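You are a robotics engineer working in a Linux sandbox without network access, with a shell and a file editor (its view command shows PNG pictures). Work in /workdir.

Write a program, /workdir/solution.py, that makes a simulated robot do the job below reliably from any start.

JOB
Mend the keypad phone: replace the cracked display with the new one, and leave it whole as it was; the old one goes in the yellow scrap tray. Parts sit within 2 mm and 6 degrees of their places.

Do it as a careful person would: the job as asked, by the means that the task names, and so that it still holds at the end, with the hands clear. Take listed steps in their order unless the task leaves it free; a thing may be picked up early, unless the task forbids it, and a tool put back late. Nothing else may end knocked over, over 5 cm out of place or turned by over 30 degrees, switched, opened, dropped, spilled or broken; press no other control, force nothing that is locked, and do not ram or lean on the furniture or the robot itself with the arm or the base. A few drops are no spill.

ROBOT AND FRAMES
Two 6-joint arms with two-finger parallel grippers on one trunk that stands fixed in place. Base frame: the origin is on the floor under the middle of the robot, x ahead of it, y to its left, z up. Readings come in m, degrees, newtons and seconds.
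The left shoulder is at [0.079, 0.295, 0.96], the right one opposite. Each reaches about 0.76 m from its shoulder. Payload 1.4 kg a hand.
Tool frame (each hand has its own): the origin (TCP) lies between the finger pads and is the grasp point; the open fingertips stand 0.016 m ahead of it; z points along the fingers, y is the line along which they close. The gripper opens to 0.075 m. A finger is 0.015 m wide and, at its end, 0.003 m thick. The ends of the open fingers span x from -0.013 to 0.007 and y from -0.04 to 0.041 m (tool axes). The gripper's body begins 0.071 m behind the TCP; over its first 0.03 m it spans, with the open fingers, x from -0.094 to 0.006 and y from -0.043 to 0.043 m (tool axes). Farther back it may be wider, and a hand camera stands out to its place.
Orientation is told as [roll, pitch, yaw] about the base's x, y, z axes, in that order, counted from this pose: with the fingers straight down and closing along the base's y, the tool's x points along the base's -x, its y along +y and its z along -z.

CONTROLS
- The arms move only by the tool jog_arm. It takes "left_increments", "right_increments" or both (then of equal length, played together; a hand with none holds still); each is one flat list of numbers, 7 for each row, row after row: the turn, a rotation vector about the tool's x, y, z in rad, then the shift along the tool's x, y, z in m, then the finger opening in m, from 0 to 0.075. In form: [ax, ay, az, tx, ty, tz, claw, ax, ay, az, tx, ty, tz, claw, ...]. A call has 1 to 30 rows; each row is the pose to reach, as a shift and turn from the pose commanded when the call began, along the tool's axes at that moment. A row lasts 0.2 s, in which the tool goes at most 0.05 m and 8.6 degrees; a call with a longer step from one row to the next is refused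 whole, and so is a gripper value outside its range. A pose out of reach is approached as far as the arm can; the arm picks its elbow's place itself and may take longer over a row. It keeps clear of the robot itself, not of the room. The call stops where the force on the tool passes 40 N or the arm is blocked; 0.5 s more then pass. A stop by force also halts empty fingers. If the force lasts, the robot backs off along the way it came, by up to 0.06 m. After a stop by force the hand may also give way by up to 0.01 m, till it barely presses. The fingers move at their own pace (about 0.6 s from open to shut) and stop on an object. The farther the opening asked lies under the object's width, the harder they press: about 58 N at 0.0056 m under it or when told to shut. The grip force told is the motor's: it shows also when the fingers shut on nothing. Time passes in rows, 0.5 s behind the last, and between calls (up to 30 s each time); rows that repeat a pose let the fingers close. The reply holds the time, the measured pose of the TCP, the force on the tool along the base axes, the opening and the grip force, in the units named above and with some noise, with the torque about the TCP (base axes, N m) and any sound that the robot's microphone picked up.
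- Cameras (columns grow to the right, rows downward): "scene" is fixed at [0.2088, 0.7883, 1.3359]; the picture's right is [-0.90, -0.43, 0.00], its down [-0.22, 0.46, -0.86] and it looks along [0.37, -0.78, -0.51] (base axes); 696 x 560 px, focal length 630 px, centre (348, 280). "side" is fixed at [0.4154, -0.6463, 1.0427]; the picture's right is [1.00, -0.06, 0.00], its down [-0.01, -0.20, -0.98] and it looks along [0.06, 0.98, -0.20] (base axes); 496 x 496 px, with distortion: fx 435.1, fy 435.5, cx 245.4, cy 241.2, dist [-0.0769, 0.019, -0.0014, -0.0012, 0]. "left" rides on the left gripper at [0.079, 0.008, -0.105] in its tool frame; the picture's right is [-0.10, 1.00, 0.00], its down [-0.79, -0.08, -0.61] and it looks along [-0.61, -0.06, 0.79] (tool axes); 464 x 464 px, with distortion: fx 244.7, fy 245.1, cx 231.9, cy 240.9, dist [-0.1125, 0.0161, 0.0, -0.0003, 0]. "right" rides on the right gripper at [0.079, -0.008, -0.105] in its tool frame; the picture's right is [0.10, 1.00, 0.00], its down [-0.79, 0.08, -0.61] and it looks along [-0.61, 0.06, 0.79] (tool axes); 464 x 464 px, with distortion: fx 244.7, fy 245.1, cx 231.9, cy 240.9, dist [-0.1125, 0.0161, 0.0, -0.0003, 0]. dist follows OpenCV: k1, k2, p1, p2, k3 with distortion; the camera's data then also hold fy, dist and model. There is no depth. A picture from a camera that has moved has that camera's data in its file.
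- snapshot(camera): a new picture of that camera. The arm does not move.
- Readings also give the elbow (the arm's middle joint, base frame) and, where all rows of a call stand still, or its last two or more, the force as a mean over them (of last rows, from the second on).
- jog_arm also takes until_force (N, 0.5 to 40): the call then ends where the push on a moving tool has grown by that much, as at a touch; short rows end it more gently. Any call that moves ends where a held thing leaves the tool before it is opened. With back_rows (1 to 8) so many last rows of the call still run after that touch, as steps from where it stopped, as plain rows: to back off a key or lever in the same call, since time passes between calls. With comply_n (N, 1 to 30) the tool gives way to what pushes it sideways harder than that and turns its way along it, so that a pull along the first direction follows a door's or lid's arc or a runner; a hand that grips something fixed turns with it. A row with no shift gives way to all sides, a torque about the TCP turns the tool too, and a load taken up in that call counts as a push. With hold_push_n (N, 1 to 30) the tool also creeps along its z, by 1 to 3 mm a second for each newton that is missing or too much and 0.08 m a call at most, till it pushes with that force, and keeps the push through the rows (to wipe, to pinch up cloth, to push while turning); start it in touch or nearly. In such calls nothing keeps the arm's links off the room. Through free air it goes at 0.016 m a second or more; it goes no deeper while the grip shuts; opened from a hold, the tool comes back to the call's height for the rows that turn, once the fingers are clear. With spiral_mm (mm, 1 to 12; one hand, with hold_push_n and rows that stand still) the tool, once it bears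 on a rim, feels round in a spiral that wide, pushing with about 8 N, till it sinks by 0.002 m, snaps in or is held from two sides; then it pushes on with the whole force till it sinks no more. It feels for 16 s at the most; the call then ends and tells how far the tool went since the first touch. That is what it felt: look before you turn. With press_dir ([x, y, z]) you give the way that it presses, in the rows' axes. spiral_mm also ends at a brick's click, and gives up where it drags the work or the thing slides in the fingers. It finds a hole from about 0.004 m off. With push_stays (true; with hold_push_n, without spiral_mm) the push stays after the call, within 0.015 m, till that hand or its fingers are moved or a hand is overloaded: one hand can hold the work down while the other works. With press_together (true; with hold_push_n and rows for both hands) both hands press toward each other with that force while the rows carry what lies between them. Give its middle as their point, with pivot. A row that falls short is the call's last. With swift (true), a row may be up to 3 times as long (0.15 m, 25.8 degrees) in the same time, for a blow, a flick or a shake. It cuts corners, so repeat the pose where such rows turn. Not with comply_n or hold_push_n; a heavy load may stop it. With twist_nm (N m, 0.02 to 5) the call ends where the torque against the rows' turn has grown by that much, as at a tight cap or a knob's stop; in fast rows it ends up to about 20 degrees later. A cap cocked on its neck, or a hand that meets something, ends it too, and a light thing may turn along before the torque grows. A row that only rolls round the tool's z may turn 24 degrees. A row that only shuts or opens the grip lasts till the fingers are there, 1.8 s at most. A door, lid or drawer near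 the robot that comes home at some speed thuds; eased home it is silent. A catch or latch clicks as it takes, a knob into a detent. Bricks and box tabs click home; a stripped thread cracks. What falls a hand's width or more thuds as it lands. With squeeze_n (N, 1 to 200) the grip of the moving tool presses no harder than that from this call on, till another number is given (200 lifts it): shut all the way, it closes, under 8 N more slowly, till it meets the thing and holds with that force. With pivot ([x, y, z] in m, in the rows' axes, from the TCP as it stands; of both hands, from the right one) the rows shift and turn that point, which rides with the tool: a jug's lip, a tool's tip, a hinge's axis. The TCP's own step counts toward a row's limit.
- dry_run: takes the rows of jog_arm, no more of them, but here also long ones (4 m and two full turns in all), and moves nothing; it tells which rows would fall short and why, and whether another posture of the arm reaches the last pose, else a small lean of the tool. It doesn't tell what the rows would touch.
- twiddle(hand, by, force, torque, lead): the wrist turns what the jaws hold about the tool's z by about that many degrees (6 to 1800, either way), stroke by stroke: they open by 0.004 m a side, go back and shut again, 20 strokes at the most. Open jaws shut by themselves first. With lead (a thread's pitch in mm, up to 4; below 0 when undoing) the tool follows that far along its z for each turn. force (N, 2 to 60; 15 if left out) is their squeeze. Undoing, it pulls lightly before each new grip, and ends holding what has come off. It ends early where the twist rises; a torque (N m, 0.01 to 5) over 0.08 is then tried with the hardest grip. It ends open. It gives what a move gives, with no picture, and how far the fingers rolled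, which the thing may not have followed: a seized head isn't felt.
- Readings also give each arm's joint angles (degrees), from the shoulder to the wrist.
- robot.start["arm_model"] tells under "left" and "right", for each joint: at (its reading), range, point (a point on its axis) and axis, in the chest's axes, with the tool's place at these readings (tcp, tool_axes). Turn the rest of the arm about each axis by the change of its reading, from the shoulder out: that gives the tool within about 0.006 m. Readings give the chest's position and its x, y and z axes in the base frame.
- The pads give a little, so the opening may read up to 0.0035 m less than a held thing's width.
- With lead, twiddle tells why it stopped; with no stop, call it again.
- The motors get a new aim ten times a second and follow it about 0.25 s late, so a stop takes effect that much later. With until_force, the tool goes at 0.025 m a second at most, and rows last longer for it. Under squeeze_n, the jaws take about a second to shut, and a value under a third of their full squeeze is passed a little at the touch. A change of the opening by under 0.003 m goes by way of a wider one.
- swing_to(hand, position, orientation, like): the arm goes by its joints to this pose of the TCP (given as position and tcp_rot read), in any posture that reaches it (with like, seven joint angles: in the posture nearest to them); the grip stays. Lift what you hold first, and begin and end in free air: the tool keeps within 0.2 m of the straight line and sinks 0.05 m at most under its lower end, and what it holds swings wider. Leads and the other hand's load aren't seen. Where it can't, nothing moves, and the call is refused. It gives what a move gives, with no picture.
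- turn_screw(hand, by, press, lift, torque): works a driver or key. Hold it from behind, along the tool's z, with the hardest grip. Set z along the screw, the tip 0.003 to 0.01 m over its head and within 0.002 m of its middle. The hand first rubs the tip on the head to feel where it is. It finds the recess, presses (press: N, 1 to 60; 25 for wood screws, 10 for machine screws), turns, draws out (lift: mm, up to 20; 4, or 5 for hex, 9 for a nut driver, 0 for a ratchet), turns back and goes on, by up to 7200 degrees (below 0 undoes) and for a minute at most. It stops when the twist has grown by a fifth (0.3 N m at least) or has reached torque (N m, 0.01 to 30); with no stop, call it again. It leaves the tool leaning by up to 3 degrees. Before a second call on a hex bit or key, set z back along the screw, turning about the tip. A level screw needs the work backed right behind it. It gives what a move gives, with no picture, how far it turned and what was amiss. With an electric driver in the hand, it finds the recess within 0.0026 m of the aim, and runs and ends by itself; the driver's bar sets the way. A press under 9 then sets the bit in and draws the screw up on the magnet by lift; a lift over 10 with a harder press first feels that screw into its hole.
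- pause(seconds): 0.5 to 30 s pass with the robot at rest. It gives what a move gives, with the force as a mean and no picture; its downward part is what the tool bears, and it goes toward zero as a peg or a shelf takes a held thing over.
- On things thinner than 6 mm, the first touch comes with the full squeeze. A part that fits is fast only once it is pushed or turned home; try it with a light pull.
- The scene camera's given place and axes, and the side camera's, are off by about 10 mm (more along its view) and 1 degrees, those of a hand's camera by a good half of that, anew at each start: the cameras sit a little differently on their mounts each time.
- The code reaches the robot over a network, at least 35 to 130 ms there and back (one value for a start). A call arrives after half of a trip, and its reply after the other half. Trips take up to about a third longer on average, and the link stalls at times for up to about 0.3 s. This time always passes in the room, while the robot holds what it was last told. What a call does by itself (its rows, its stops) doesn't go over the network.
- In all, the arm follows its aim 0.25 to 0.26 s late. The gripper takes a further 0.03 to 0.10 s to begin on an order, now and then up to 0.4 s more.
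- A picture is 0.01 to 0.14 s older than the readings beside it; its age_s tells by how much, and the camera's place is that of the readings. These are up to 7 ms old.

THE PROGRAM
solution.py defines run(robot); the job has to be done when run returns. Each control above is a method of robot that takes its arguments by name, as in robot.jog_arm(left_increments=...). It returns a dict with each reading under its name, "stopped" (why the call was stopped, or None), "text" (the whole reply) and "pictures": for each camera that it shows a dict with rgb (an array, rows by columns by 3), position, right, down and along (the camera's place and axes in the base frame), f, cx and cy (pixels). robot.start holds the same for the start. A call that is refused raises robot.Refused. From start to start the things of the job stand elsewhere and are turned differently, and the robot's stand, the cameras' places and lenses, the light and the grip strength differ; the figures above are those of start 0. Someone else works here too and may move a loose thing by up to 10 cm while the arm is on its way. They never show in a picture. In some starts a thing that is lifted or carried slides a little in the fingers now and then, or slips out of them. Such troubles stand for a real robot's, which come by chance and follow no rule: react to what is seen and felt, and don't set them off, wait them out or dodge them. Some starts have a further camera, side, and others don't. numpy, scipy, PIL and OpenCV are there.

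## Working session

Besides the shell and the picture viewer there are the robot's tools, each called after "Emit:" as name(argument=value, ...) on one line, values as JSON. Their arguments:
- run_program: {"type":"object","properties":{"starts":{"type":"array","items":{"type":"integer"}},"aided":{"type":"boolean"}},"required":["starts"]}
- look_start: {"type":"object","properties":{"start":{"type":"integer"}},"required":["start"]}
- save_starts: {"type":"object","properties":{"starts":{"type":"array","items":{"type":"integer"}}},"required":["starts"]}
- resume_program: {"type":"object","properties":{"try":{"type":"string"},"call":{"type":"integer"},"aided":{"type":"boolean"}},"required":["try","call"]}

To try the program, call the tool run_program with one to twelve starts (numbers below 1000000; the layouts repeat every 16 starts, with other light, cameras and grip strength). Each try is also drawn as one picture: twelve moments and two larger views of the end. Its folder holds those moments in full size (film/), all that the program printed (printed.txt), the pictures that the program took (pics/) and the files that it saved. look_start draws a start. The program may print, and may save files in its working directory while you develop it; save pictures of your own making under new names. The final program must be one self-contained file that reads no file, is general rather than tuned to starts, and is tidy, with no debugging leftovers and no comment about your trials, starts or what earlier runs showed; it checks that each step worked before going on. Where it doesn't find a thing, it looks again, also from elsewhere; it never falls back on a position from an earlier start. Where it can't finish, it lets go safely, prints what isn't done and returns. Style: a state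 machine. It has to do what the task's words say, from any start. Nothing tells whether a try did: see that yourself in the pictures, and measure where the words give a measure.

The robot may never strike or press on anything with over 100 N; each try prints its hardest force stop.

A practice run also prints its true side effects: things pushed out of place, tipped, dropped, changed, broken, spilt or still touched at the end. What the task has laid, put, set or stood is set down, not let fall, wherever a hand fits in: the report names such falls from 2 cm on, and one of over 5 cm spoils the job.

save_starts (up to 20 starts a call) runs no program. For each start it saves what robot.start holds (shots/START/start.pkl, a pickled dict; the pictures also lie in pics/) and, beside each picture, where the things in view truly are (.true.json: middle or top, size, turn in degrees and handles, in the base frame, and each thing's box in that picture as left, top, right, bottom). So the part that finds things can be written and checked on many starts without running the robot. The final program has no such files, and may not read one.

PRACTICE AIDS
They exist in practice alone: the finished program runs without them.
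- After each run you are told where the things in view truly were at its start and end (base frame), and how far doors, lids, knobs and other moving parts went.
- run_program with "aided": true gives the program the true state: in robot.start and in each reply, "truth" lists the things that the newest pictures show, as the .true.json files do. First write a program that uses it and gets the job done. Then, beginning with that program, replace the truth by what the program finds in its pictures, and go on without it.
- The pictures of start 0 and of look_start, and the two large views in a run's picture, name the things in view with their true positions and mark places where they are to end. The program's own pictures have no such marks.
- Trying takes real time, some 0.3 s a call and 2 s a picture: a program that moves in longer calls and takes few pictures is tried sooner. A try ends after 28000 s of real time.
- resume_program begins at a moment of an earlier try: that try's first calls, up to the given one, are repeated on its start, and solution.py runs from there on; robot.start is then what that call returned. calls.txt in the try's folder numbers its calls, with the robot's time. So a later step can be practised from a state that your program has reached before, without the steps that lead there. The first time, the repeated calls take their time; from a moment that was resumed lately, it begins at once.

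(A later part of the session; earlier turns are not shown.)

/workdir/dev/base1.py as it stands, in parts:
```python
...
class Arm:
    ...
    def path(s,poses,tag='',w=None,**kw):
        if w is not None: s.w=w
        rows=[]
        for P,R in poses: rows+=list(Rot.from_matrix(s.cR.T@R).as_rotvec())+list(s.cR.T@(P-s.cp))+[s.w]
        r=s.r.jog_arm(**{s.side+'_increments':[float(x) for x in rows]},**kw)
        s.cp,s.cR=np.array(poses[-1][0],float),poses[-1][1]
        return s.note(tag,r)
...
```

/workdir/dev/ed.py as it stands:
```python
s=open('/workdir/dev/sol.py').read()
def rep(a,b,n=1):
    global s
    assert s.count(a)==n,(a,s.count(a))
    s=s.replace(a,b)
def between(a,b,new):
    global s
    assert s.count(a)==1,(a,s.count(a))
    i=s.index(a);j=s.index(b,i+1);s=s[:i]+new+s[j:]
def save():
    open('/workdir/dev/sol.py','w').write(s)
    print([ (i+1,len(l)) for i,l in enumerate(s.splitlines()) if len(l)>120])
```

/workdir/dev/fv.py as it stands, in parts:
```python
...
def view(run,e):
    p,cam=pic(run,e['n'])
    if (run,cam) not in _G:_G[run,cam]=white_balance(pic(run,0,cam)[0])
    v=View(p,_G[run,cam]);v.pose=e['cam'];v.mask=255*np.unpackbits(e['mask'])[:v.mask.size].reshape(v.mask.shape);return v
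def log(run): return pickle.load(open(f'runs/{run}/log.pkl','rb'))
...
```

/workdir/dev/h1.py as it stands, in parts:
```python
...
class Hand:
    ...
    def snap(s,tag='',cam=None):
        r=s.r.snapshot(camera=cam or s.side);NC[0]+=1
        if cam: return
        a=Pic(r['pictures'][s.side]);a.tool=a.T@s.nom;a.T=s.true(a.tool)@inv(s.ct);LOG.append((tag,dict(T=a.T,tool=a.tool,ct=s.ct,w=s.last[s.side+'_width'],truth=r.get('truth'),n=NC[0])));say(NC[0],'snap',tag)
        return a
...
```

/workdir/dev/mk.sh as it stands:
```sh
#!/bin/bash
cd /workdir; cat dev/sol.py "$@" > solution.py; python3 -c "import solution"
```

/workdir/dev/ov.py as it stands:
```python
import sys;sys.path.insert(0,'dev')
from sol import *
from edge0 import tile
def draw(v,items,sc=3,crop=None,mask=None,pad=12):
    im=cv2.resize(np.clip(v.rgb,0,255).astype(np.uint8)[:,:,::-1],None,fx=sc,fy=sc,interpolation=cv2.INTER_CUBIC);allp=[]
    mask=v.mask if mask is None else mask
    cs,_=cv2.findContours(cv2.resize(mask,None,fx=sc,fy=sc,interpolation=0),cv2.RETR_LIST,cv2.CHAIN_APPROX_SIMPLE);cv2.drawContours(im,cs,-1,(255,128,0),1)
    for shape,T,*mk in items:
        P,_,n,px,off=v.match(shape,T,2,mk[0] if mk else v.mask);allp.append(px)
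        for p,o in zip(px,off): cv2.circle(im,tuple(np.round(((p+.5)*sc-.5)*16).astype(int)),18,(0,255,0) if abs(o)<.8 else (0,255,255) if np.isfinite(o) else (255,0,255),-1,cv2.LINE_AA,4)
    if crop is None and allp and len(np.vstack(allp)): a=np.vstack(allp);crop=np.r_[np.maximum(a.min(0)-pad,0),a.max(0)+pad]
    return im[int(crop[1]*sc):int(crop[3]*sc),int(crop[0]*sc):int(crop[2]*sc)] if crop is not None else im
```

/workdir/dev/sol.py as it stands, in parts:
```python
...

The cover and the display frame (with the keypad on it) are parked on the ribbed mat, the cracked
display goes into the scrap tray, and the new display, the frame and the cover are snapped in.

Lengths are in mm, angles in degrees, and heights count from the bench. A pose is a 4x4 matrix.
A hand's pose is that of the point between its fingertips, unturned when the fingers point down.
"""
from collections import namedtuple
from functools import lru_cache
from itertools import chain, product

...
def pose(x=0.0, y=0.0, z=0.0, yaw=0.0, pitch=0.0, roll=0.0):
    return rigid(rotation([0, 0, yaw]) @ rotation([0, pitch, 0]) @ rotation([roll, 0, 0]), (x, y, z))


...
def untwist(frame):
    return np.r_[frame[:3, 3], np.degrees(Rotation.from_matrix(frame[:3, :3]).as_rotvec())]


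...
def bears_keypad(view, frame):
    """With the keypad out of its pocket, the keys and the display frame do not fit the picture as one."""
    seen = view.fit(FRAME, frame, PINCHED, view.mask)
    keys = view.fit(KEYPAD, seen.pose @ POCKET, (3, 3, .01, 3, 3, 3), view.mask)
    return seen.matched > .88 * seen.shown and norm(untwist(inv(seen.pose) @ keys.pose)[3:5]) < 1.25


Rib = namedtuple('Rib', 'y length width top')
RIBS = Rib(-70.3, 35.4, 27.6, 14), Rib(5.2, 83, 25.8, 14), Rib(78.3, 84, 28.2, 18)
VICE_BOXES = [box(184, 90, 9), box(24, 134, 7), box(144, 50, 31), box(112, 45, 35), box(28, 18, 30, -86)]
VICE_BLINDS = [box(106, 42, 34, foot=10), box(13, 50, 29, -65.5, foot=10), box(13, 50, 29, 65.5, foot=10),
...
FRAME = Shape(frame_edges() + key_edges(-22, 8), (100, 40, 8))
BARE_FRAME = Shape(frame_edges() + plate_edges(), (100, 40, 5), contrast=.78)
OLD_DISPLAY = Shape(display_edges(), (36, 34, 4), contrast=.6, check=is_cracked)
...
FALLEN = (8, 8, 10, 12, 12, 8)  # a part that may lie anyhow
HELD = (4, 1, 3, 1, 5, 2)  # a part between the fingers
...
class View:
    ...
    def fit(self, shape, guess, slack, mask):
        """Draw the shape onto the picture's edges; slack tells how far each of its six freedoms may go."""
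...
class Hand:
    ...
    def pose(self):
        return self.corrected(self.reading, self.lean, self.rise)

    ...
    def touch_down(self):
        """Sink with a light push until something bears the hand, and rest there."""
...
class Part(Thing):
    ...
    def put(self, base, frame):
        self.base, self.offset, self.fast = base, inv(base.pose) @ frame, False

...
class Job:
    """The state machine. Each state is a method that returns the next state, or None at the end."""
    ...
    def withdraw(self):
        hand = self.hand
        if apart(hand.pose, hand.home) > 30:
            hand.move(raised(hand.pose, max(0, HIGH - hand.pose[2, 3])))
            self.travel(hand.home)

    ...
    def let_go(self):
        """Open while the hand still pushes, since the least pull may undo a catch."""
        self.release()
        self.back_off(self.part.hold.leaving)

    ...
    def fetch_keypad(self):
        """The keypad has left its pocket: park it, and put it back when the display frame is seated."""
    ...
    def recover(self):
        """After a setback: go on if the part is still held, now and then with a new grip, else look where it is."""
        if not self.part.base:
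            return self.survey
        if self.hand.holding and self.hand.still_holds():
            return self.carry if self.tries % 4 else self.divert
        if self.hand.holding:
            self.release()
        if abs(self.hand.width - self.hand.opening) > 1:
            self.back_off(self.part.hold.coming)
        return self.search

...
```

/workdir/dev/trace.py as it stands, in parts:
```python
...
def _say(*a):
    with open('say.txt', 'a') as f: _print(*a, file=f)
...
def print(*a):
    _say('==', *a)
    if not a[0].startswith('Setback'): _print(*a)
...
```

View /tmp/a.png

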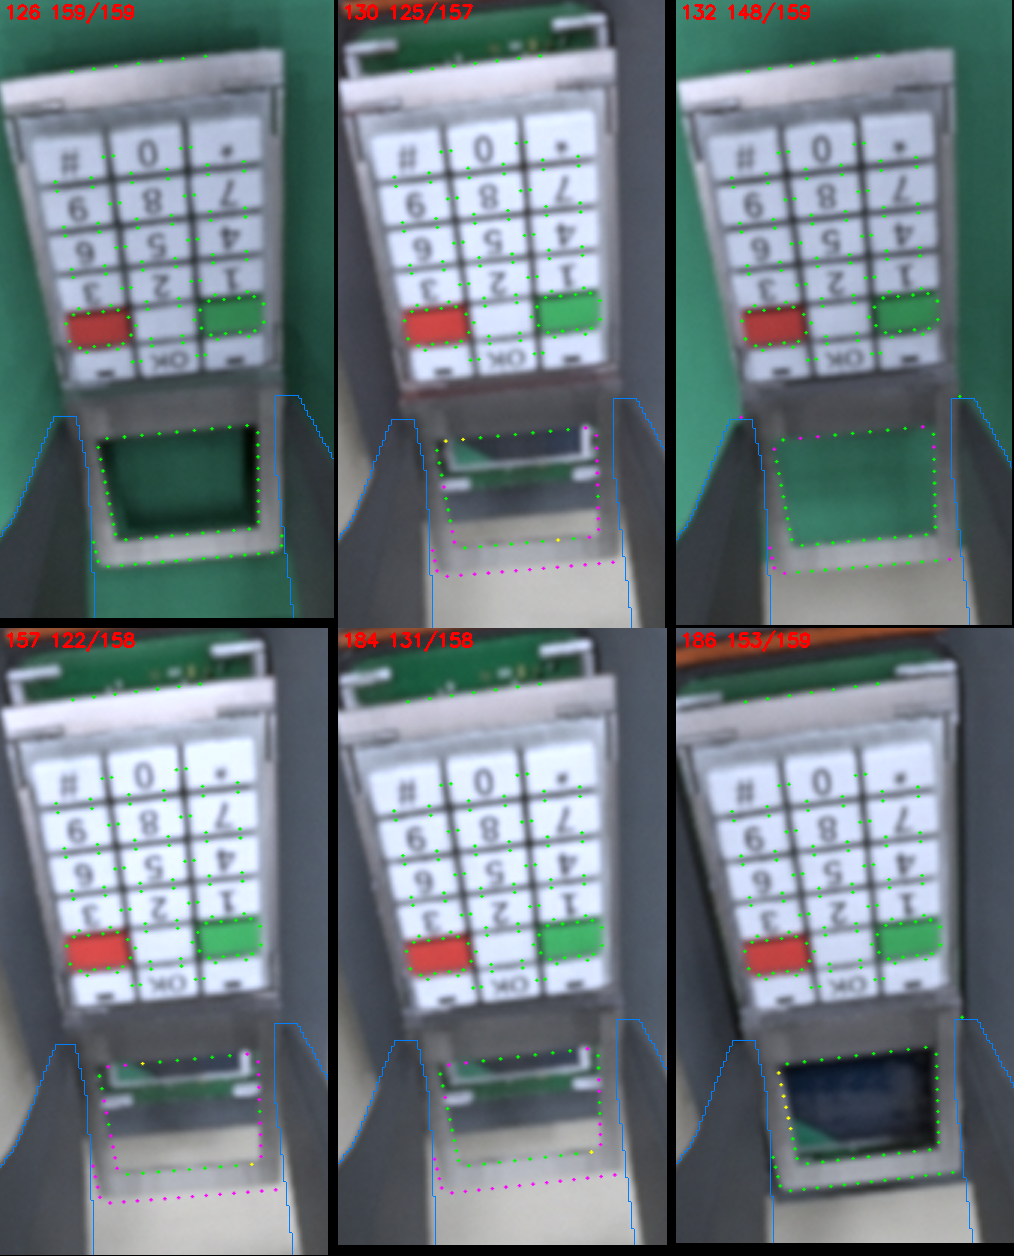

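```bash
cd /workdir; cat > /tmp/h2.py <<'E'
import sys,glob;sys.path.insert(0,'dev')
from fv import *
for d in sorted(glob.glob('runs/03[5-8]*')+glob.glob('runs/04[35]*')+glob.glob('runs/05[12]*')):
    run=d[5:]
    try: L=log(run)
    except: continue
    for e in L:
        if e['kind']=='fit' and tuple(e['slack'])==HELD and e['ok']:
            u=untwist(inv(e['guess'])@e['pose'])
            if abs(u[4])>2.2 or norm(u[:3])>3:
                v=view(run,e);sh=getattr(sol,e['name'],None) or sol.NEW_DISPLAY
                t=v.fit(sh,e['guess'],(.3,.3,.3,.3,.3,.3),v.mask)
                t2=v.fit(sh,e['guess'],(4,1,3,1,.4,2),v.mask)
                print(run[-3:],e['n'],e['name'][:5],e['matched'],e['shown'],'tight',t.matched,t2.matched,u)
E
python3 /tmp/h2.py
```

```text
t77 21 COVER 130 130 tight 15 129 [-0.7  0.2 -4.1  0.1  1.2 -0.3]
t77 125 NEW_D 79 79 tight 52 65 [ 0.1  0.   0.5 -0.  -3.9  0.1]
t77 136 NEW_D 81 81 tight 51 66 [ 0.3  0.   0.5  0.1 -4.2  0. ]
t80 182 NEW_D 89 91 tight 86 89 [ 0.1 -0.1  0.3  0.4 -2.5 -1.1]
t81 47 FRAME 123 162 tight 96 98 [ 0.2  0.1 -1.8  0.3 -4.5  0.3]
t88 66 OLD_D 66 79 tight 52 53 [ 0.2  0.1  1.2 -0.1 -3.2  0.4]
t88 152 COVER 118 127 tight 91 107 [-0.2 -0.  -0.1  0.2  2.3 -0.1]
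t91 168 COVER 127 129 tight 23 129 [-0.5 -0.1 -6.3 -0.1  2.2  0.4]
100 215 FRAME 133 161 tight 121 119 [ 0.6  0.3 -0.9 -0.  -2.6 -0.6]
104 47 FRAME 130 157 tight 103 102 [ 0.  -0.4 -0.7 -0.4 -3.1 -0.1]
105 111 OLD_D 61 78 tight 56 58 [-3.   0.2  4.2 -0.4  0.9  0. ]
105 113 OLD_D 66 77 tight 60 64 [ 2.1 -0.2 -2.6  0.1 -1.  -0.4]
107 133 FRAME 154 159 tight 125 129 [-0.2  0.1  1.5 -0.1  3.2 -0.3]
t97 67 OLD_D 56 74 tight 44 49 [ 0.3 -0.1  0.4  0.  -2.2  0.1]
110 142 FRAME 161 161 tight 130 140 [-0.2  0.1  1.4 -0.1  2.9 -0.6]
112 61 FRAME 132 160 tight 112 110 [ 0.  -0.  -0.4 -0.  -2.8  0. ]
113 116 OLD_D 58 74 tight 37 52 [ 0.5 -0.3  1.2  0.2 -2.4  0.1]
113 118 OLD_D 72 72 tight 52 65 [-0.9  0.   0.4  0.   2.7 -0.1]
116 60 FRAME 131 159 tight 122 124 [ 0.2  0.  -0.4  0.4 -2.6  0.2]
128 273 OLD_D 62 81 tight 49 61 [-1.4  0.1  2.7  0.  -0.7  0.3]
153 104 FRAME 133 159 tight 110 110 [-0.3  0.1  0.4 -0.4 -3.2 -0.1]
160 119 OLD_D 56 76 tight 52 53 [ 0.2  0.   0.5  0.1 -2.8 -0.2]
160 121 OLD_D 70 76 tight 65 66 [-0.6  0.   0.2  0.   2.6 -0.1]
165 99 OLD_D 70 80 tight 62 64 [ 0.1  0.   0.5  0.1 -2.3  0. ]
153 217 FRAME 138 159 tight 119 120 [ 0.4  0.2 -1.  -0.1 -3.3 -0.9]
153 225 FRAME 158 158 tight 118 130 [ 0.3  0.1 -1.3 -0.  -3.5 -0.2]
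153 283 COVER 123 125 tight 100 111 [-0.2  0.   0.1  0.   2.3 -0.2]
153 422 COVER 125 125 tight 61 78 [-0.4  0.   0.1  0.9  3.5  0.1]
172 152 COVER 120 125 tight 39 114 [-0.2  0.2 -4.4  0.6  1.2  0.3]
173 44 FRAME 146 163 tight 132 128 [-0.1  0.2 -1.3 -0.1 -2.5  0.1]
176 103 OLD_D 68 77 tight 54 63 [-0.4  0.1  0.1  0.   2.4 -0.2]
193 76 OLD_D 59 77 tight 46 52 [-0.  -0.2  1.2 -0.2 -2.7 -0.5]
193 78 OLD_D 77 77 tight 59 77 [-0.   0.  -0.7  0.2  2.2  0.4]
197 70 OLD_D 64 81 tight 45 53 [-0.   0.   1.1  0.  -2.7  0.1]
197 72 OLD_D 75 83 tight 59 71 [-0.5  0.  -0.  -0.2  2.2 -0. ]
198 125 FRAME 160 160 tight 135 148 [-0.1  0.1  1.1  0.1  2.8 -0.3]
199 150 FRAME 128 160 tight 108 113 [ 0.4 -0.3 -1.6  0.2 -3.7  0.8]
202 146 FRAME 137 161 tight 101 107 [ 0.5 -0.  -2.8  0.4 -4.6  0.3]
209 130 FRAME 125 157 tight 110 110 [ 0.3  0.1 -1.   0.2 -3.5  0.3]
209 157 FRAME 122 158 tight 103 105 [ 0.5  0.3 -1.3  0.4 -4.6  0.4]
211 20 COVER 128 128 tight 47 128 [-0.5  0.1 -3.5 -0.2  0.6  0.1]
212 180 NEW_D 63 64 tight 55 70 [-1.2  0.2  0.4 -0.6  2.3 -0.3]
```

```bash
cd /workdir; for f in runs/0[2-5]*/say.txt; do grep "^== " $f | awk -v r=${f:5:13} '{if ($2=="search" && p=="approach") print r, $0; p=$2}'; done | grep -v -E "^(04[0-2]|044|04[6-9]|050)" | head -20; grep -n "def touch_down" -A9 dev/sol.py | head -3
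```

```text
026_start4/sa == search cracked display
026_start5/sa == search cracked display
030_start19/s == search display frame
030_start19/s == search cracked display
030_start28/s == search display frame
033_start51/s == search cover
033_start55/s == search cover
033_start55/s == search cover
033_start55/s == search cover
033_start55/s == search cover
033_start55/s == search cover
033_start55/s == search cover
033_start55/s == search cover
033_start55/s == search cover
033_start59/s == search cover
033_start59/s == search cover
033_start59/s == search cover
038_start128/ == search cracked display
038_start128/ == search new display
043_start132/ == search cover
720:    def touch_down(self):
721-        """Sink with a light push until something bears the hand, and rest there."""
722-        for _ in range(20):
```

```bash
cd /workdir; ls dev/*.py | tr '\n' ' '; echo; grep -l -i "moved\|shift" dev/*.py | grep -v sol | tr '\n' ' '; cat dev/split.py | head -30
```

```text
dev/b1.py dev/base0.py dev/base1.py dev/cw.py dev/cz.py dev/drop.py dev/dropf.py dev/dropstat.py dev/e1.py dev/e2.py dev/e3.py dev/e4.py dev/e5.py dev/e6.py dev/e7.py dev/e8.py dev/ed.py dev/edge0.py dev/f1.py dev/f2.py dev/fv.py dev/g1.py dev/gd.py dev/gs.py dev/h1.py dev/hs.py dev/id1.py dev/id2.py dev/id3.py dev/id4.py dev/id5.py dev/id6.py dev/id7.py dev/k1.py dev/k2.py dev/kin.py dev/kin_inc.py dev/kp.py dev/kr.py dev/lay.py dev/m1.py dev/m2.py dev/m3.py dev/m4.py dev/m5.py dev/m6.py dev/mont.py dev/mv.py dev/mv2.py dev/ov.py dev/plot.py dev/pop.py dev/pops.py dev/pv.py dev/q1.py dev/q2.py dev/q3.py dev/q4.py dev/q5.py dev/r1.py dev/r2.py dev/rs.py dev/s1.py dev/sag.py dev/seg.py dev/sol.py dev/sol_v1.py dev/sol_v2.py dev/sol_v3.py dev/sol_v4.py dev/sol_v5.py dev/sol_v6.py dev/sol_v7.py dev/sol_v8.py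 dev/split.py dev/sv.py dev/sv2.py dev/sv3.py dev/t1.py dev/t2.py dev/t3.py dev/t4.py dev/trace.py dev/v1.py dev/vis0.py dev/wig.py dev/x1.py dev/x2.py 
dev/k2.py 

# ======== dev: an emulated stray keypad
_WHEN = [int(np.random.default_rng().choice([5, 2]))]
_bk = bears_keypad
def bears_keypad(view, frame):
    if _WHEN and len(_J[0].steps) == _WHEN[0]:
        _WHEN.pop(); return False
    return _bk(view, frame)
```

```bash
cd /workdir; python3 - <<'E'
import sys; sys.path.insert(0,'dev')
from ed import *
rep('''The cover and the display frame (with the keypad on it) are parked on the ribbed mat, the cracked
display goes into the scrap tray, and the new display, the frame and the cover are snapped in.
''','''The cover and the display frame (with the keypad on it) are parked on the ribbed mat, the cracked
display goes into the scrap tray, and the new display, the frame and the cover are snapped in.

Each of these steps goes through the states
    plan > approach > grasp > lift > reckon > carry > set_down or (seat > push_home) > inspect > judge > advance
and, where a check fails, through recover, search, divert or fetch_keypad. Things are found by fitting their
edges to the pictures, and a catch counts as shut only when it was heard to snap.
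''')
rep('''from collections import namedtuple
''','''from collections import namedtuple
from contextlib import suppress
''')
rep('''        for _ in range(20):
            height = self.pose[2, 3]''','''        for _ in range(60):
            height = self.pose[2, 3]''')
rep('''        if self.hand.holding:
            self.hand.touch_down()
            self.let_go()
        self.withdraw()''','''        if self.hand.holding:
            with suppress(Setback):
                self.hand.touch_down()
            self.let_go()
        self.withdraw()''')
save()
E
cat > dev/moved.py <<'E'

# ======== dev: emulated moves of loose things (the belief is shifted instead)
_RNG = np.random.default_rng(); _DONE = set()
_plan0 = Job.plan
def _shifted(T):
    a, r = _RNG.uniform(0, 2 * np.pi), _RNG.uniform(50, 100); y = _RNG.uniform(-25, 25)
    return pose(r * np.cos(a), r * np.sin(a)) @ T @ pose(yaw=y), f'{r * np.cos(a):.0f} {r * np.sin(a):.0f} {y:.0f}'
def _plan1(self):
    key = len(self.steps)
    if key not in _DONE and self.tries == 0:
        _DONE.add(key)
        part, fixture = self.steps[0]
        if fixture is not self.vice:
            fixture.pose, t = _shifted(fixture.pose); _say('== MOVED', fixture.name, t)
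        elif _RNG.random() < .5 and part.base is not self.vice:
            part.base.pose, t = _shifted(part.base.pose); _say('== MOVED', part.base.name, t)
        else:
            T, t = _shifted(part.pose); part.put(part.base, T); _say('== MOVED', part.name, t)
    return _plan0(self)
Job.plan = _plan1
E
cat dev/sum.sh; dev/mk.sh dev/trace.py dev/moved.py
```

```text
[]
#!/bin/bash
# one line per run: g grasp, L lift, s seat, P push, <sounds>, setbacks
for r in "$@"; do echo "$(basename $r): $(grep -E '^== |!!|Traceback' $r/say.txt | grep -vE '^== (plan|approach|carry|inspect|reckon)' | sed -e 's/== grasp.*/g/' -e 's/== lift \(...\).*/L\1/' -e 's/== seat.*/s/' -e 's/== push_home.*/P/' -e 's/== set_down.*/d/' -e 's/== advance.*/|/' -e 's/== survey.*//' -e '/!!.*stopped in/d' -e '/!!.*out of reach/d' -e 's/Setback: //' -e 's/the arm stopped.*left the tool.*/LOST/' -e '/== recover/d' -e 's/== search.*/SEARCH/' -e 's/== finish.*/END/' -e "s/.*heard: *\([^]]*\)'\] None/<\1>/" -e 's/^== \(.*\)/{\1}/' | tr '\n' ' ')"; done
```

Emit:
run_program(starts=[217,218,219,220,221,222])

```text
start 217: the program ran to its end; ended at 627 s after 391 calls; force stops 0; side effects: none; picture: runs/053_start217/film.png
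truly, at the start (base frame, m): rubber keypad middle [0.468, 0.15, 0.78], turned -90.0 degrees; new display middle [0.36, 0.006, 0.756], turned -118.0 degrees; steel display frame middle [0.49, 0.15, 0.777], turned -90.0 degrees; red front cover middle [0.49, 0.15, 0.777], turned -90.0 degrees; cracked display middle [0.516, 0.15, 0.777], turned -90.0 degrees; yellow scrap tray top [0.574, -0.079, 0.744], turned -105.0 degrees; green spares mat middle [0.36, 0.006, 0.747], turned -118.0 degrees; green ribbed mat middle [0.429, 0.339, 0.749], turned -75.0 degrees; yellow scrap tray middle [0.574, -0.079, 0.754], turned -105.0 degrees; keypad phone leaflet middle [0.735, 0.256, 0.873], turned -91.0 degrees
truly, at the end (base frame, m): rubber keypad middle [0.468, 0.15, 0.78], turned -90.0 degrees; new display middle [0.516, 0.15, 0.777], turned -90.0 degrees; steel display frame middle [0.49, 0.15, 0.777], turned -90.0 degrees; red front cover middle [0.49, 0.15, 0.777], turned -90.0 degrees; cracked display middle [0.565, -0.084, 0.746], turned -66.0 degrees; yellow scrap tray top [0.574, -0.079, 0.744], turned -105.0 degrees; green ribbed mat middle [0.429, 0.339, 0.749], turned -75.0 degrees; green spares mat middle [0.36, 0.006, 0.747], turned -118.0 degrees; yellow scrap tray middle [0.574, -0.079, 0.754], turned -105.0 degrees

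start 218: the program ran to its end; ended at 481 s after 276 calls; force stops 0; side effects: none; picture: runs/053_start218/film.png
truly, at the start (base frame, m): rubber keypad middle [0.468, 0.15, 0.78], turned -90.0 degrees; new display middle [0.366, -0.017, 0.756], turned -95.0 degrees; steel display frame middle [0.49, 0.15, 0.777], turned -90.0 degrees; red front cover middle [0.49, 0.15, 0.777], turned -90.0 degrees; cracked display middle [0.516, 0.15, 0.777], turned -90.0 degrees; yellow scrap tray top [0.548, -0.028, 0.744], turned -89.0 degrees; green spares mat middle [0.366, -0.017, 0.747], turned -95.0 degrees; yellow scrap tray middle [0.548, -0.028, 0.754], turned -89.0 degrees; green ribbed mat middle [0.467, 0.365, 0.749], turned -114.0 degrees
truly, at the end (base frame, m): rubber keypad middle [0.468, 0.15, 0.78], turned -90.0 degrees; new display middle [0.516, 0.15, 0.777], turned -90.0 degrees; steel display frame middle [0.49, 0.15, 0.777], turned -90.0 degrees; red front cover middle [0.49, 0.15, 0.777], turned -90.0 degrees; cracked display middle [0.539, -0.033, 0.746], turned -60.0 degrees; yellow scrap tray top [0.548, -0.028, 0.744], turned -89.0 degrees; green ribbed mat middle [0.467, 0.365, 0.749], turned -114.0 degrees; green spares mat middle [0.366, -0.017, 0.747], turned -95.0 degrees

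start 219: the program ran to its end; ended at 460 s after 298 calls; force stops 0; side effects: none; picture: runs/053_start219/film.png
truly, at the start (base frame, m): rubber keypad middle [0.468, 0.15, 0.78], turned -90.0 degrees; new display middle [0.404, -0.021, 0.756], turned -83.0 degrees; steel display frame middle [0.49, 0.15, 0.777], turned -90.0 degrees; red front cover middle [0.49, 0.15, 0.777], turned -90.0 degrees; cracked display middle [0.516, 0.15, 0.777], turned -90.0 degrees; yellow scrap tray top [0.551, -0.005, 0.744], turned -77.0 degrees; green spares mat middle [0.404, -0.021, 0.747], turned -83.0 degrees; yellow scrap tray middle [0.551, -0.005, 0.754], turned -77.0 degrees; green ribbed mat middle [0.475, 0.381, 0.749], turned -115.0 degrees
truly, at the end (base frame, m): rubber keypad middle [0.468, 0.15, 0.78], turned -91.0 degrees; new display middle [0.516, 0.15, 0.777], turned -90.0 degrees; steel display frame middle [0.49, 0.15, 0.777], turned -90.0 degrees; red front cover middle [0.49, 0.15, 0.777], turned -90.0 degrees; cracked display middle [0.545, 0.0, 0.746], turned -122.0 degrees; yellow scrap tray top [0.551, -0.004, 0.744], turned -78.0 degrees; green ribbed mat middle [0.475, 0.381, 0.749], turned -115.0 degrees; green spares mat middle [0.404, -0.021, 0.747], turned -83.0 degrees

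start 220: the program ran to its end; ended at 334 s after 190 calls; force stops 0; side effects: none; picture: runs/053_start220/film.png
truly, at the start (base frame, m): rubber keypad middle [0.418, 0.15, 0.78], turned -90.0 degrees; new display middle [0.302, 0.054, 0.756], turned -106.0 degrees; red front cover middle [0.44, 0.15, 0.777], turned -90.0 degrees; cracked display middle [0.466, 0.15, 0.777], turned -90.0 degrees; yellow scrap tray top [0.497, -0.031, 0.744], turned 106.0 degrees; green spares mat middle [0.302, 0.054, 0.747], turned -106.0 degrees; green ribbed mat middle [0.357, 0.392, 0.749], turned -96.0 degrees; yellow scrap tray middle [0.497, -0.031, 0.754], turned 106.0 degrees
truly, at the end (base frame, m): rubber keypad middle [0.418, 0.15, 0.78], turned -90.0 degrees; new display middle [0.466, 0.15, 0.777], turned -89.0 degrees; steel display frame middle [0.44, 0.15, 0.777], turned -90.0 degrees; red front cover middle [0.44, 0.15, 0.777], turned -90.0 degrees; cracked display middle [0.489, -0.024, 0.746], turned -129.0 degrees; yellow scrap tray top [0.497, -0.031, 0.744], turned 106.0 degrees; green ribbed mat middle [0.357, 0.392, 0.749], turned -96.0 degrees; green spares mat middle [0.302, 0.054, 0.747], turned -106.0 degrees; yellow scrap tray middle [0.497, -0.031, 0.754], turned 106.0 degrees

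start 221: the program ran to its end; ended at 304 s after 188 calls; force stops 0; side effects: none; picture: runs/053_start221/film.png
truly, at the start (base frame, m): rubber keypad middle [0.418, 0.0, 0.78], turned -90.0 degrees; new display middle [0.363, -0.222, 0.756], turned -81.0 degrees; red front cover middle [0.44, 0.0, 0.777], turned -90.0 degrees; cracked display middle [0.466, 0.0, 0.777], turned -90.0 degrees; yellow scrap tray top [0.55, -0.152, 0.744], turned -112.0 degrees; green spares mat middle [0.363, -0.222, 0.747], turned -81.0 degrees; green ribbed mat middle [0.451, 0.238, 0.749], turned -79.0 degrees; yellow scrap tray middle [0.55, -0.152, 0.754], turned -112.0 degrees
truly, at the end (base frame, m): rubber keypad middle [0.418, 0.0, 0.78], turned -90.0 degrees; new display middle [0.466, 0.0, 0.777], turned -90.0 degrees; steel display frame middle [0.44, 0.0, 0.777], turned -90.0 degrees; red front cover middle [0.44, 0.0, 0.777], turned -90.0 degrees; cracked display middle [0.542, -0.154, 0.746], turned -75.0 degrees; yellow scrap tray top [0.55, -0.152, 0.744], turned -112.0 degrees; green spares mat middle [0.363, -0.222, 0.747], turned -81.0 degrees; green ribbed mat middle [0.451, 0.238, 0.749], turned -79.0 degrees; yellow scrap tray middle [0.55, -0.152, 0.754], turned -112.0 degrees

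start 222: the program ran to its end; ended at 372 s after 201 calls; force stops 0; side effects: none; picture: runs/053_start222/film.png
truly, at the start (base frame, m): rubber keypad middle [0.468, 0.2, 0.78], turned -90.0 degrees; new display middle [0.394, 0.029, 0.756], turned -61.0 degrees; red front cover middle [0.49, 0.2, 0.777], turned -90.0 degrees; cracked display middle [0.516, 0.2, 0.777], turned -90.0 degrees; yellow scrap tray top [0.536, 0.033, 0.744], turned -79.0 degrees; green spares mat middle [0.394, 0.029, 0.747], turned -61.0 degrees; yellow scrap tray middle [0.536, 0.033, 0.754], turned -79.0 degrees; green ribbed mat middle [0.468, 0.439, 0.749], turned -70.0 degrees
truly, at the end (base frame, m): rubber keypad middle [0.468, 0.2, 0.78], turned -90.0 degrees; new display middle [0.516, 0.2, 0.777], turned -90.0 degrees; steel display frame middle [0.49, 0.2, 0.777], turned -90.0 degrees; red front cover middle [0.49, 0.2, 0.777], turned -90.0 degrees; cracked display middle [0.527, 0.038, 0.746], turned -118.0 degrees; yellow scrap tray top [0.536, 0.033, 0.744], turned -79.0 degrees; green ribbed mat middle [0.468, 0.439, 0.749], turned -70.0 degrees; green spares mat middle [0.394, 0.029, 0.747], turned -61.0 degrees
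```

```bash
cd /workdir; dev/sum.sh runs/053* | cut -c1-700
```

```text
053_start217:  {MOVED ribbed mat 75 -4 12} g Lcov <pop> d | {MOVED ribbed mat -34 92 -17} g Ldis <pop> d | {MOVED scrap tray 35 -70 13} g <pop> Lcra d g Lcra d | {MOVED new display -92 28 -25} SEARCH {FOUND  spares [1, 1, 11, 2, -1, 1]} g Lnew s P <snap> <pop> g Lnew s P <snap> | {MOVED display frame -55 63 7} SEARCH {FOUND  ribbed [-6, 5, 13, -1, 0, 0]} {fetch_keypad display frame} g Lkey d | g Ldis s P <pop> g Ldis d {the ribbed mat is not where it was.} d | g <pop> g <snap> Lnew <pop> s P <snap> | g Ldis s P <snap> | g Lkey s P | {MOVED cover -43 -31 -3} SEARCH {FOUND  ribbed [1, 80, 10, 1, 0, 0]} g Lcov s P <snap> | END 
053_start218:  {MOVED ribbed mat -76 -3 -16} g Lcov <pop> d | {MOVED ribbed mat -81 6 6} g Ldis <pop> d | {MOVED scrap tray 58 -15 -2} g Lcra <pop> d g Lcra d | {MOVED new display -14 -74 12} SEARCH {FOUND  spares [0, 0, 12, 3, -1, 0]} g Lnew s P <snap> <pop> g Lnew s P <snap> | {MOVED ribbed mat 53 27 -5} g Ldis s P <snap> | {MOVED cover 52 -23 -6} SEARCH {FOUND  ribbed [0, 79, 8, 0, 0, 0]} g Lcov s P g Lcov s P <snap> | END 
053_start219:  {MOVED ribbed mat 56 -52 11} g Lcov <pop> d | {MOVED ribbed mat -58 64 7} g Ldis <pop> d | {MOVED scrap tray -39 -32 -14} g g <pop> Lcra d | {MOVED spares mat 63 -24 16} g Lnew s P <snap> | {MOVED display frame -66 -4 -24} SEARCH {FOUND  ribbed [-2, 6, 12, -1, 0, 0]} g Ldis s <pop> P <snap> g g <pop> Ldis d | g Lnew s P <snap> | g Ldis s P <snap> | {MOVED cover 72 50 -5} SEARCH {FOUND  ribbed [0, 80, 10, -1, 0, 0]} g Lcov s P <snap> | END 
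053_start220:  {MOVED ribbed mat 53 19 15} g Lcov <pop> d | {MOVED ribbed mat 10 -56 -5} g Ldis <pop> d | {MOVED scrap tray 65 68 -4} g g <pop> Lcra d | {MOVED new display -37 -55 -22} SEARCH {FOUND  spares [-1, 0, 13, 0, -1, 0]} g Lnew s P <snap> | {MOVED ribbed mat 71 28 16} g Ldis s P <snap> | {MOVED ribbed mat 55 70 2} g Lcov s P <snap> | END 
053_start221:  {MOVED ribbed mat -32 52 -15} g Lcov <pop> d | {MOVED ribbed mat 65 66 -6} g Ldis <pop> d | {MOVED scrap tray -30 -92 7} g Lcra <pop> d | {MOVED spares mat 34 -72 -8} g Lnew s P <snap> | {MOVED display frame -31 53 19} SEARCH {FOUND  ribbed [-5, 6, 12, 0, 0, 0]} g Ldis s P <snap> | {MOVED cover -12 -92 12} SEARCH {FOUND  ribbed [1, 80, 6, -1, 0, -1]} g Lcov s P <snap> | END 
053_start222:  {MOVED ribbed mat -16 -77 -7} g Lcov <pop> d | {MOVED ribbed mat -98 6 3} g g Ldis <pop> d | {MOVED scrap tray -15 -62 -10} g Lcra <pop> d | {MOVED new display -58 78 20} SEARCH {FOUND  spares [0, -1, 13, 0, 0, 90]} g Lnew s P <snap> | {MOVED display frame 11 61 13} SEARCH {FOUND  ribbed [0, 3, 12, 1, 1, 0]} g Ldis s P <snap> | {MOVED ribbed mat 69 -22 -3} g Lcov s P <snap> | END 
```

```bash
cd /workdir; f(){ sed -e 's/grip \[.*rise/rise/' -e 's/  */ /g' -e 's/\[ /[/g' -e 's/ \]/]/g' | cut -c1-150; }; r=053_start217; n=$(grep -n "== fetch_keypad" runs/$r/say.txt | head -1 | cut -d: -f1); sed -n "$((n-14)),+20p" runs/$r/say.txt | f
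```

```text
== plan display frame
 hold 0 [np.float64(3.5), np.float64(7.2)] left [18. 0. 3.6 0. -8. 0.] stop None
== approach display frame
172 swing [511.2 155.2 814.] [0.7 -5.3 -1.8] -> [511.6 156.3 813.3] [0.7, -5.1, -1.7] 299.5
173 l approach.travel t 302.9 [382.9 411.1 54.8 -0.2 -7.3 20.8] err [-0.4 0.9 -1.2] lag [-1.6 -0.1 -3.2] F [4.7, 1.2, -1.5] w 52.9 el 107
 174 RIBBED_MAT reach 35 OK 119/169 x22 d [-0.2 0.9 0.8 0.1 0. -0.1] 1.3
 174 FRAME reach 25 FAIL 15/60 uneven x10 d [17.4 12.8 -0.2 0.2 -0.1 -5.7] 0.3
== search display frame
175 l search.travel t 306.3 [365.1 405.4 89.5 -0.1 0.3 0.1] err [-1.5 0.6 -0.5] lag [-3.2 -0. -5.3] F [3.4, 1.3, -2.5] w 52.9 el 100
176 l search.grip t 307.5 [365.2 405.7 89.5 0. 0.3 0.2] lag [-3.1 0.3 -5.3] F [0.6, 0.6, -1.2] w 74.8 el 100
 177 RIBBED_MAT reach 35 OK 126/161 x22 d [-0.6 -2.4 1.3 0.2 0.3 -0.3] 1.3
 177 FRAME reach 120 FAIL 124/124 x49 d [27.3 -82.2 11.6 -0.7 -0.2 -6.9] 16.1
 177 BARE_FRAME reach 120 OK 72/72 x8 d [26.8 -81.8 12.6 -1.3 0.3 -7.3] 1.6
== FOUND ribbed [-6, 5, 13, -1, 0, 0]
== fetch_keypad display frame
== inspect keypad
 178 RIBBED_MAT reach 35 OK 109/123 x1 d [0.1 0.5 -0.1 -0.2 -0.1 0.] 0.1
 178 KEYPAD reach 20 OK 72/72 x1 d [-0.3 -0.1 0.3 0.3 0.5 0.2] 0.0
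 hand in part [-15.7 76.6 76.4 1.4 -0.7 -13.4] rise -2.4 lean [0.1 -2.1 -0.]
== plan keypad
 hold 0 [0.0, np.float64(2.7)] left [0. 0. 2.6 0. 0. 0.] stop None
```

```bash
cd /workdir; python3 - <<'E'
import sys; sys.path.insert(0,'dev')
from ed import *
rep('''

Rib = namedtuple(''','''

def is_bare(view, frame):
    return not bears_keypad(view, frame)


Rib = namedtuple(''')
rep('''(100, 40, 5), contrast=.78)''','''(100, 40, 5), contrast=.78, check=is_bare)''')
save()
E
cat > /tmp/b.py <<'E'
import sys,glob;sys.path.insert(0,'dev')
from fv import *
for d in sorted(glob.glob('runs/050*')+glob.glob('runs/053*')):
    run=d[5:];L=log(run);seen=False
    for e in L:
        if e['kind']=='fit' and e['name']=='BARE_FRAME' and e['ok'] and tuple(e['slack'])==FALLEN:
            print(run,e['n'],e['matched'],e['shown'],'bare' if sol.is_bare(view(run,e),e['pose']) else 'WITH KEYS')
E
python3 /tmp/b.py; cp dev/sol.py dev/sol_v9.py; dev/mk.sh dev/trace.py
```

```text
[]
050_start187 432 75 92 bare
050_start187 526 73 81 bare
050_start190 162 96 102 bare
050_start190 337 86 102 bare
050_start190 496 59 64 bare
050_start191 94 86 102 bare
053_start217 177 72 72 WITH KEYS
```

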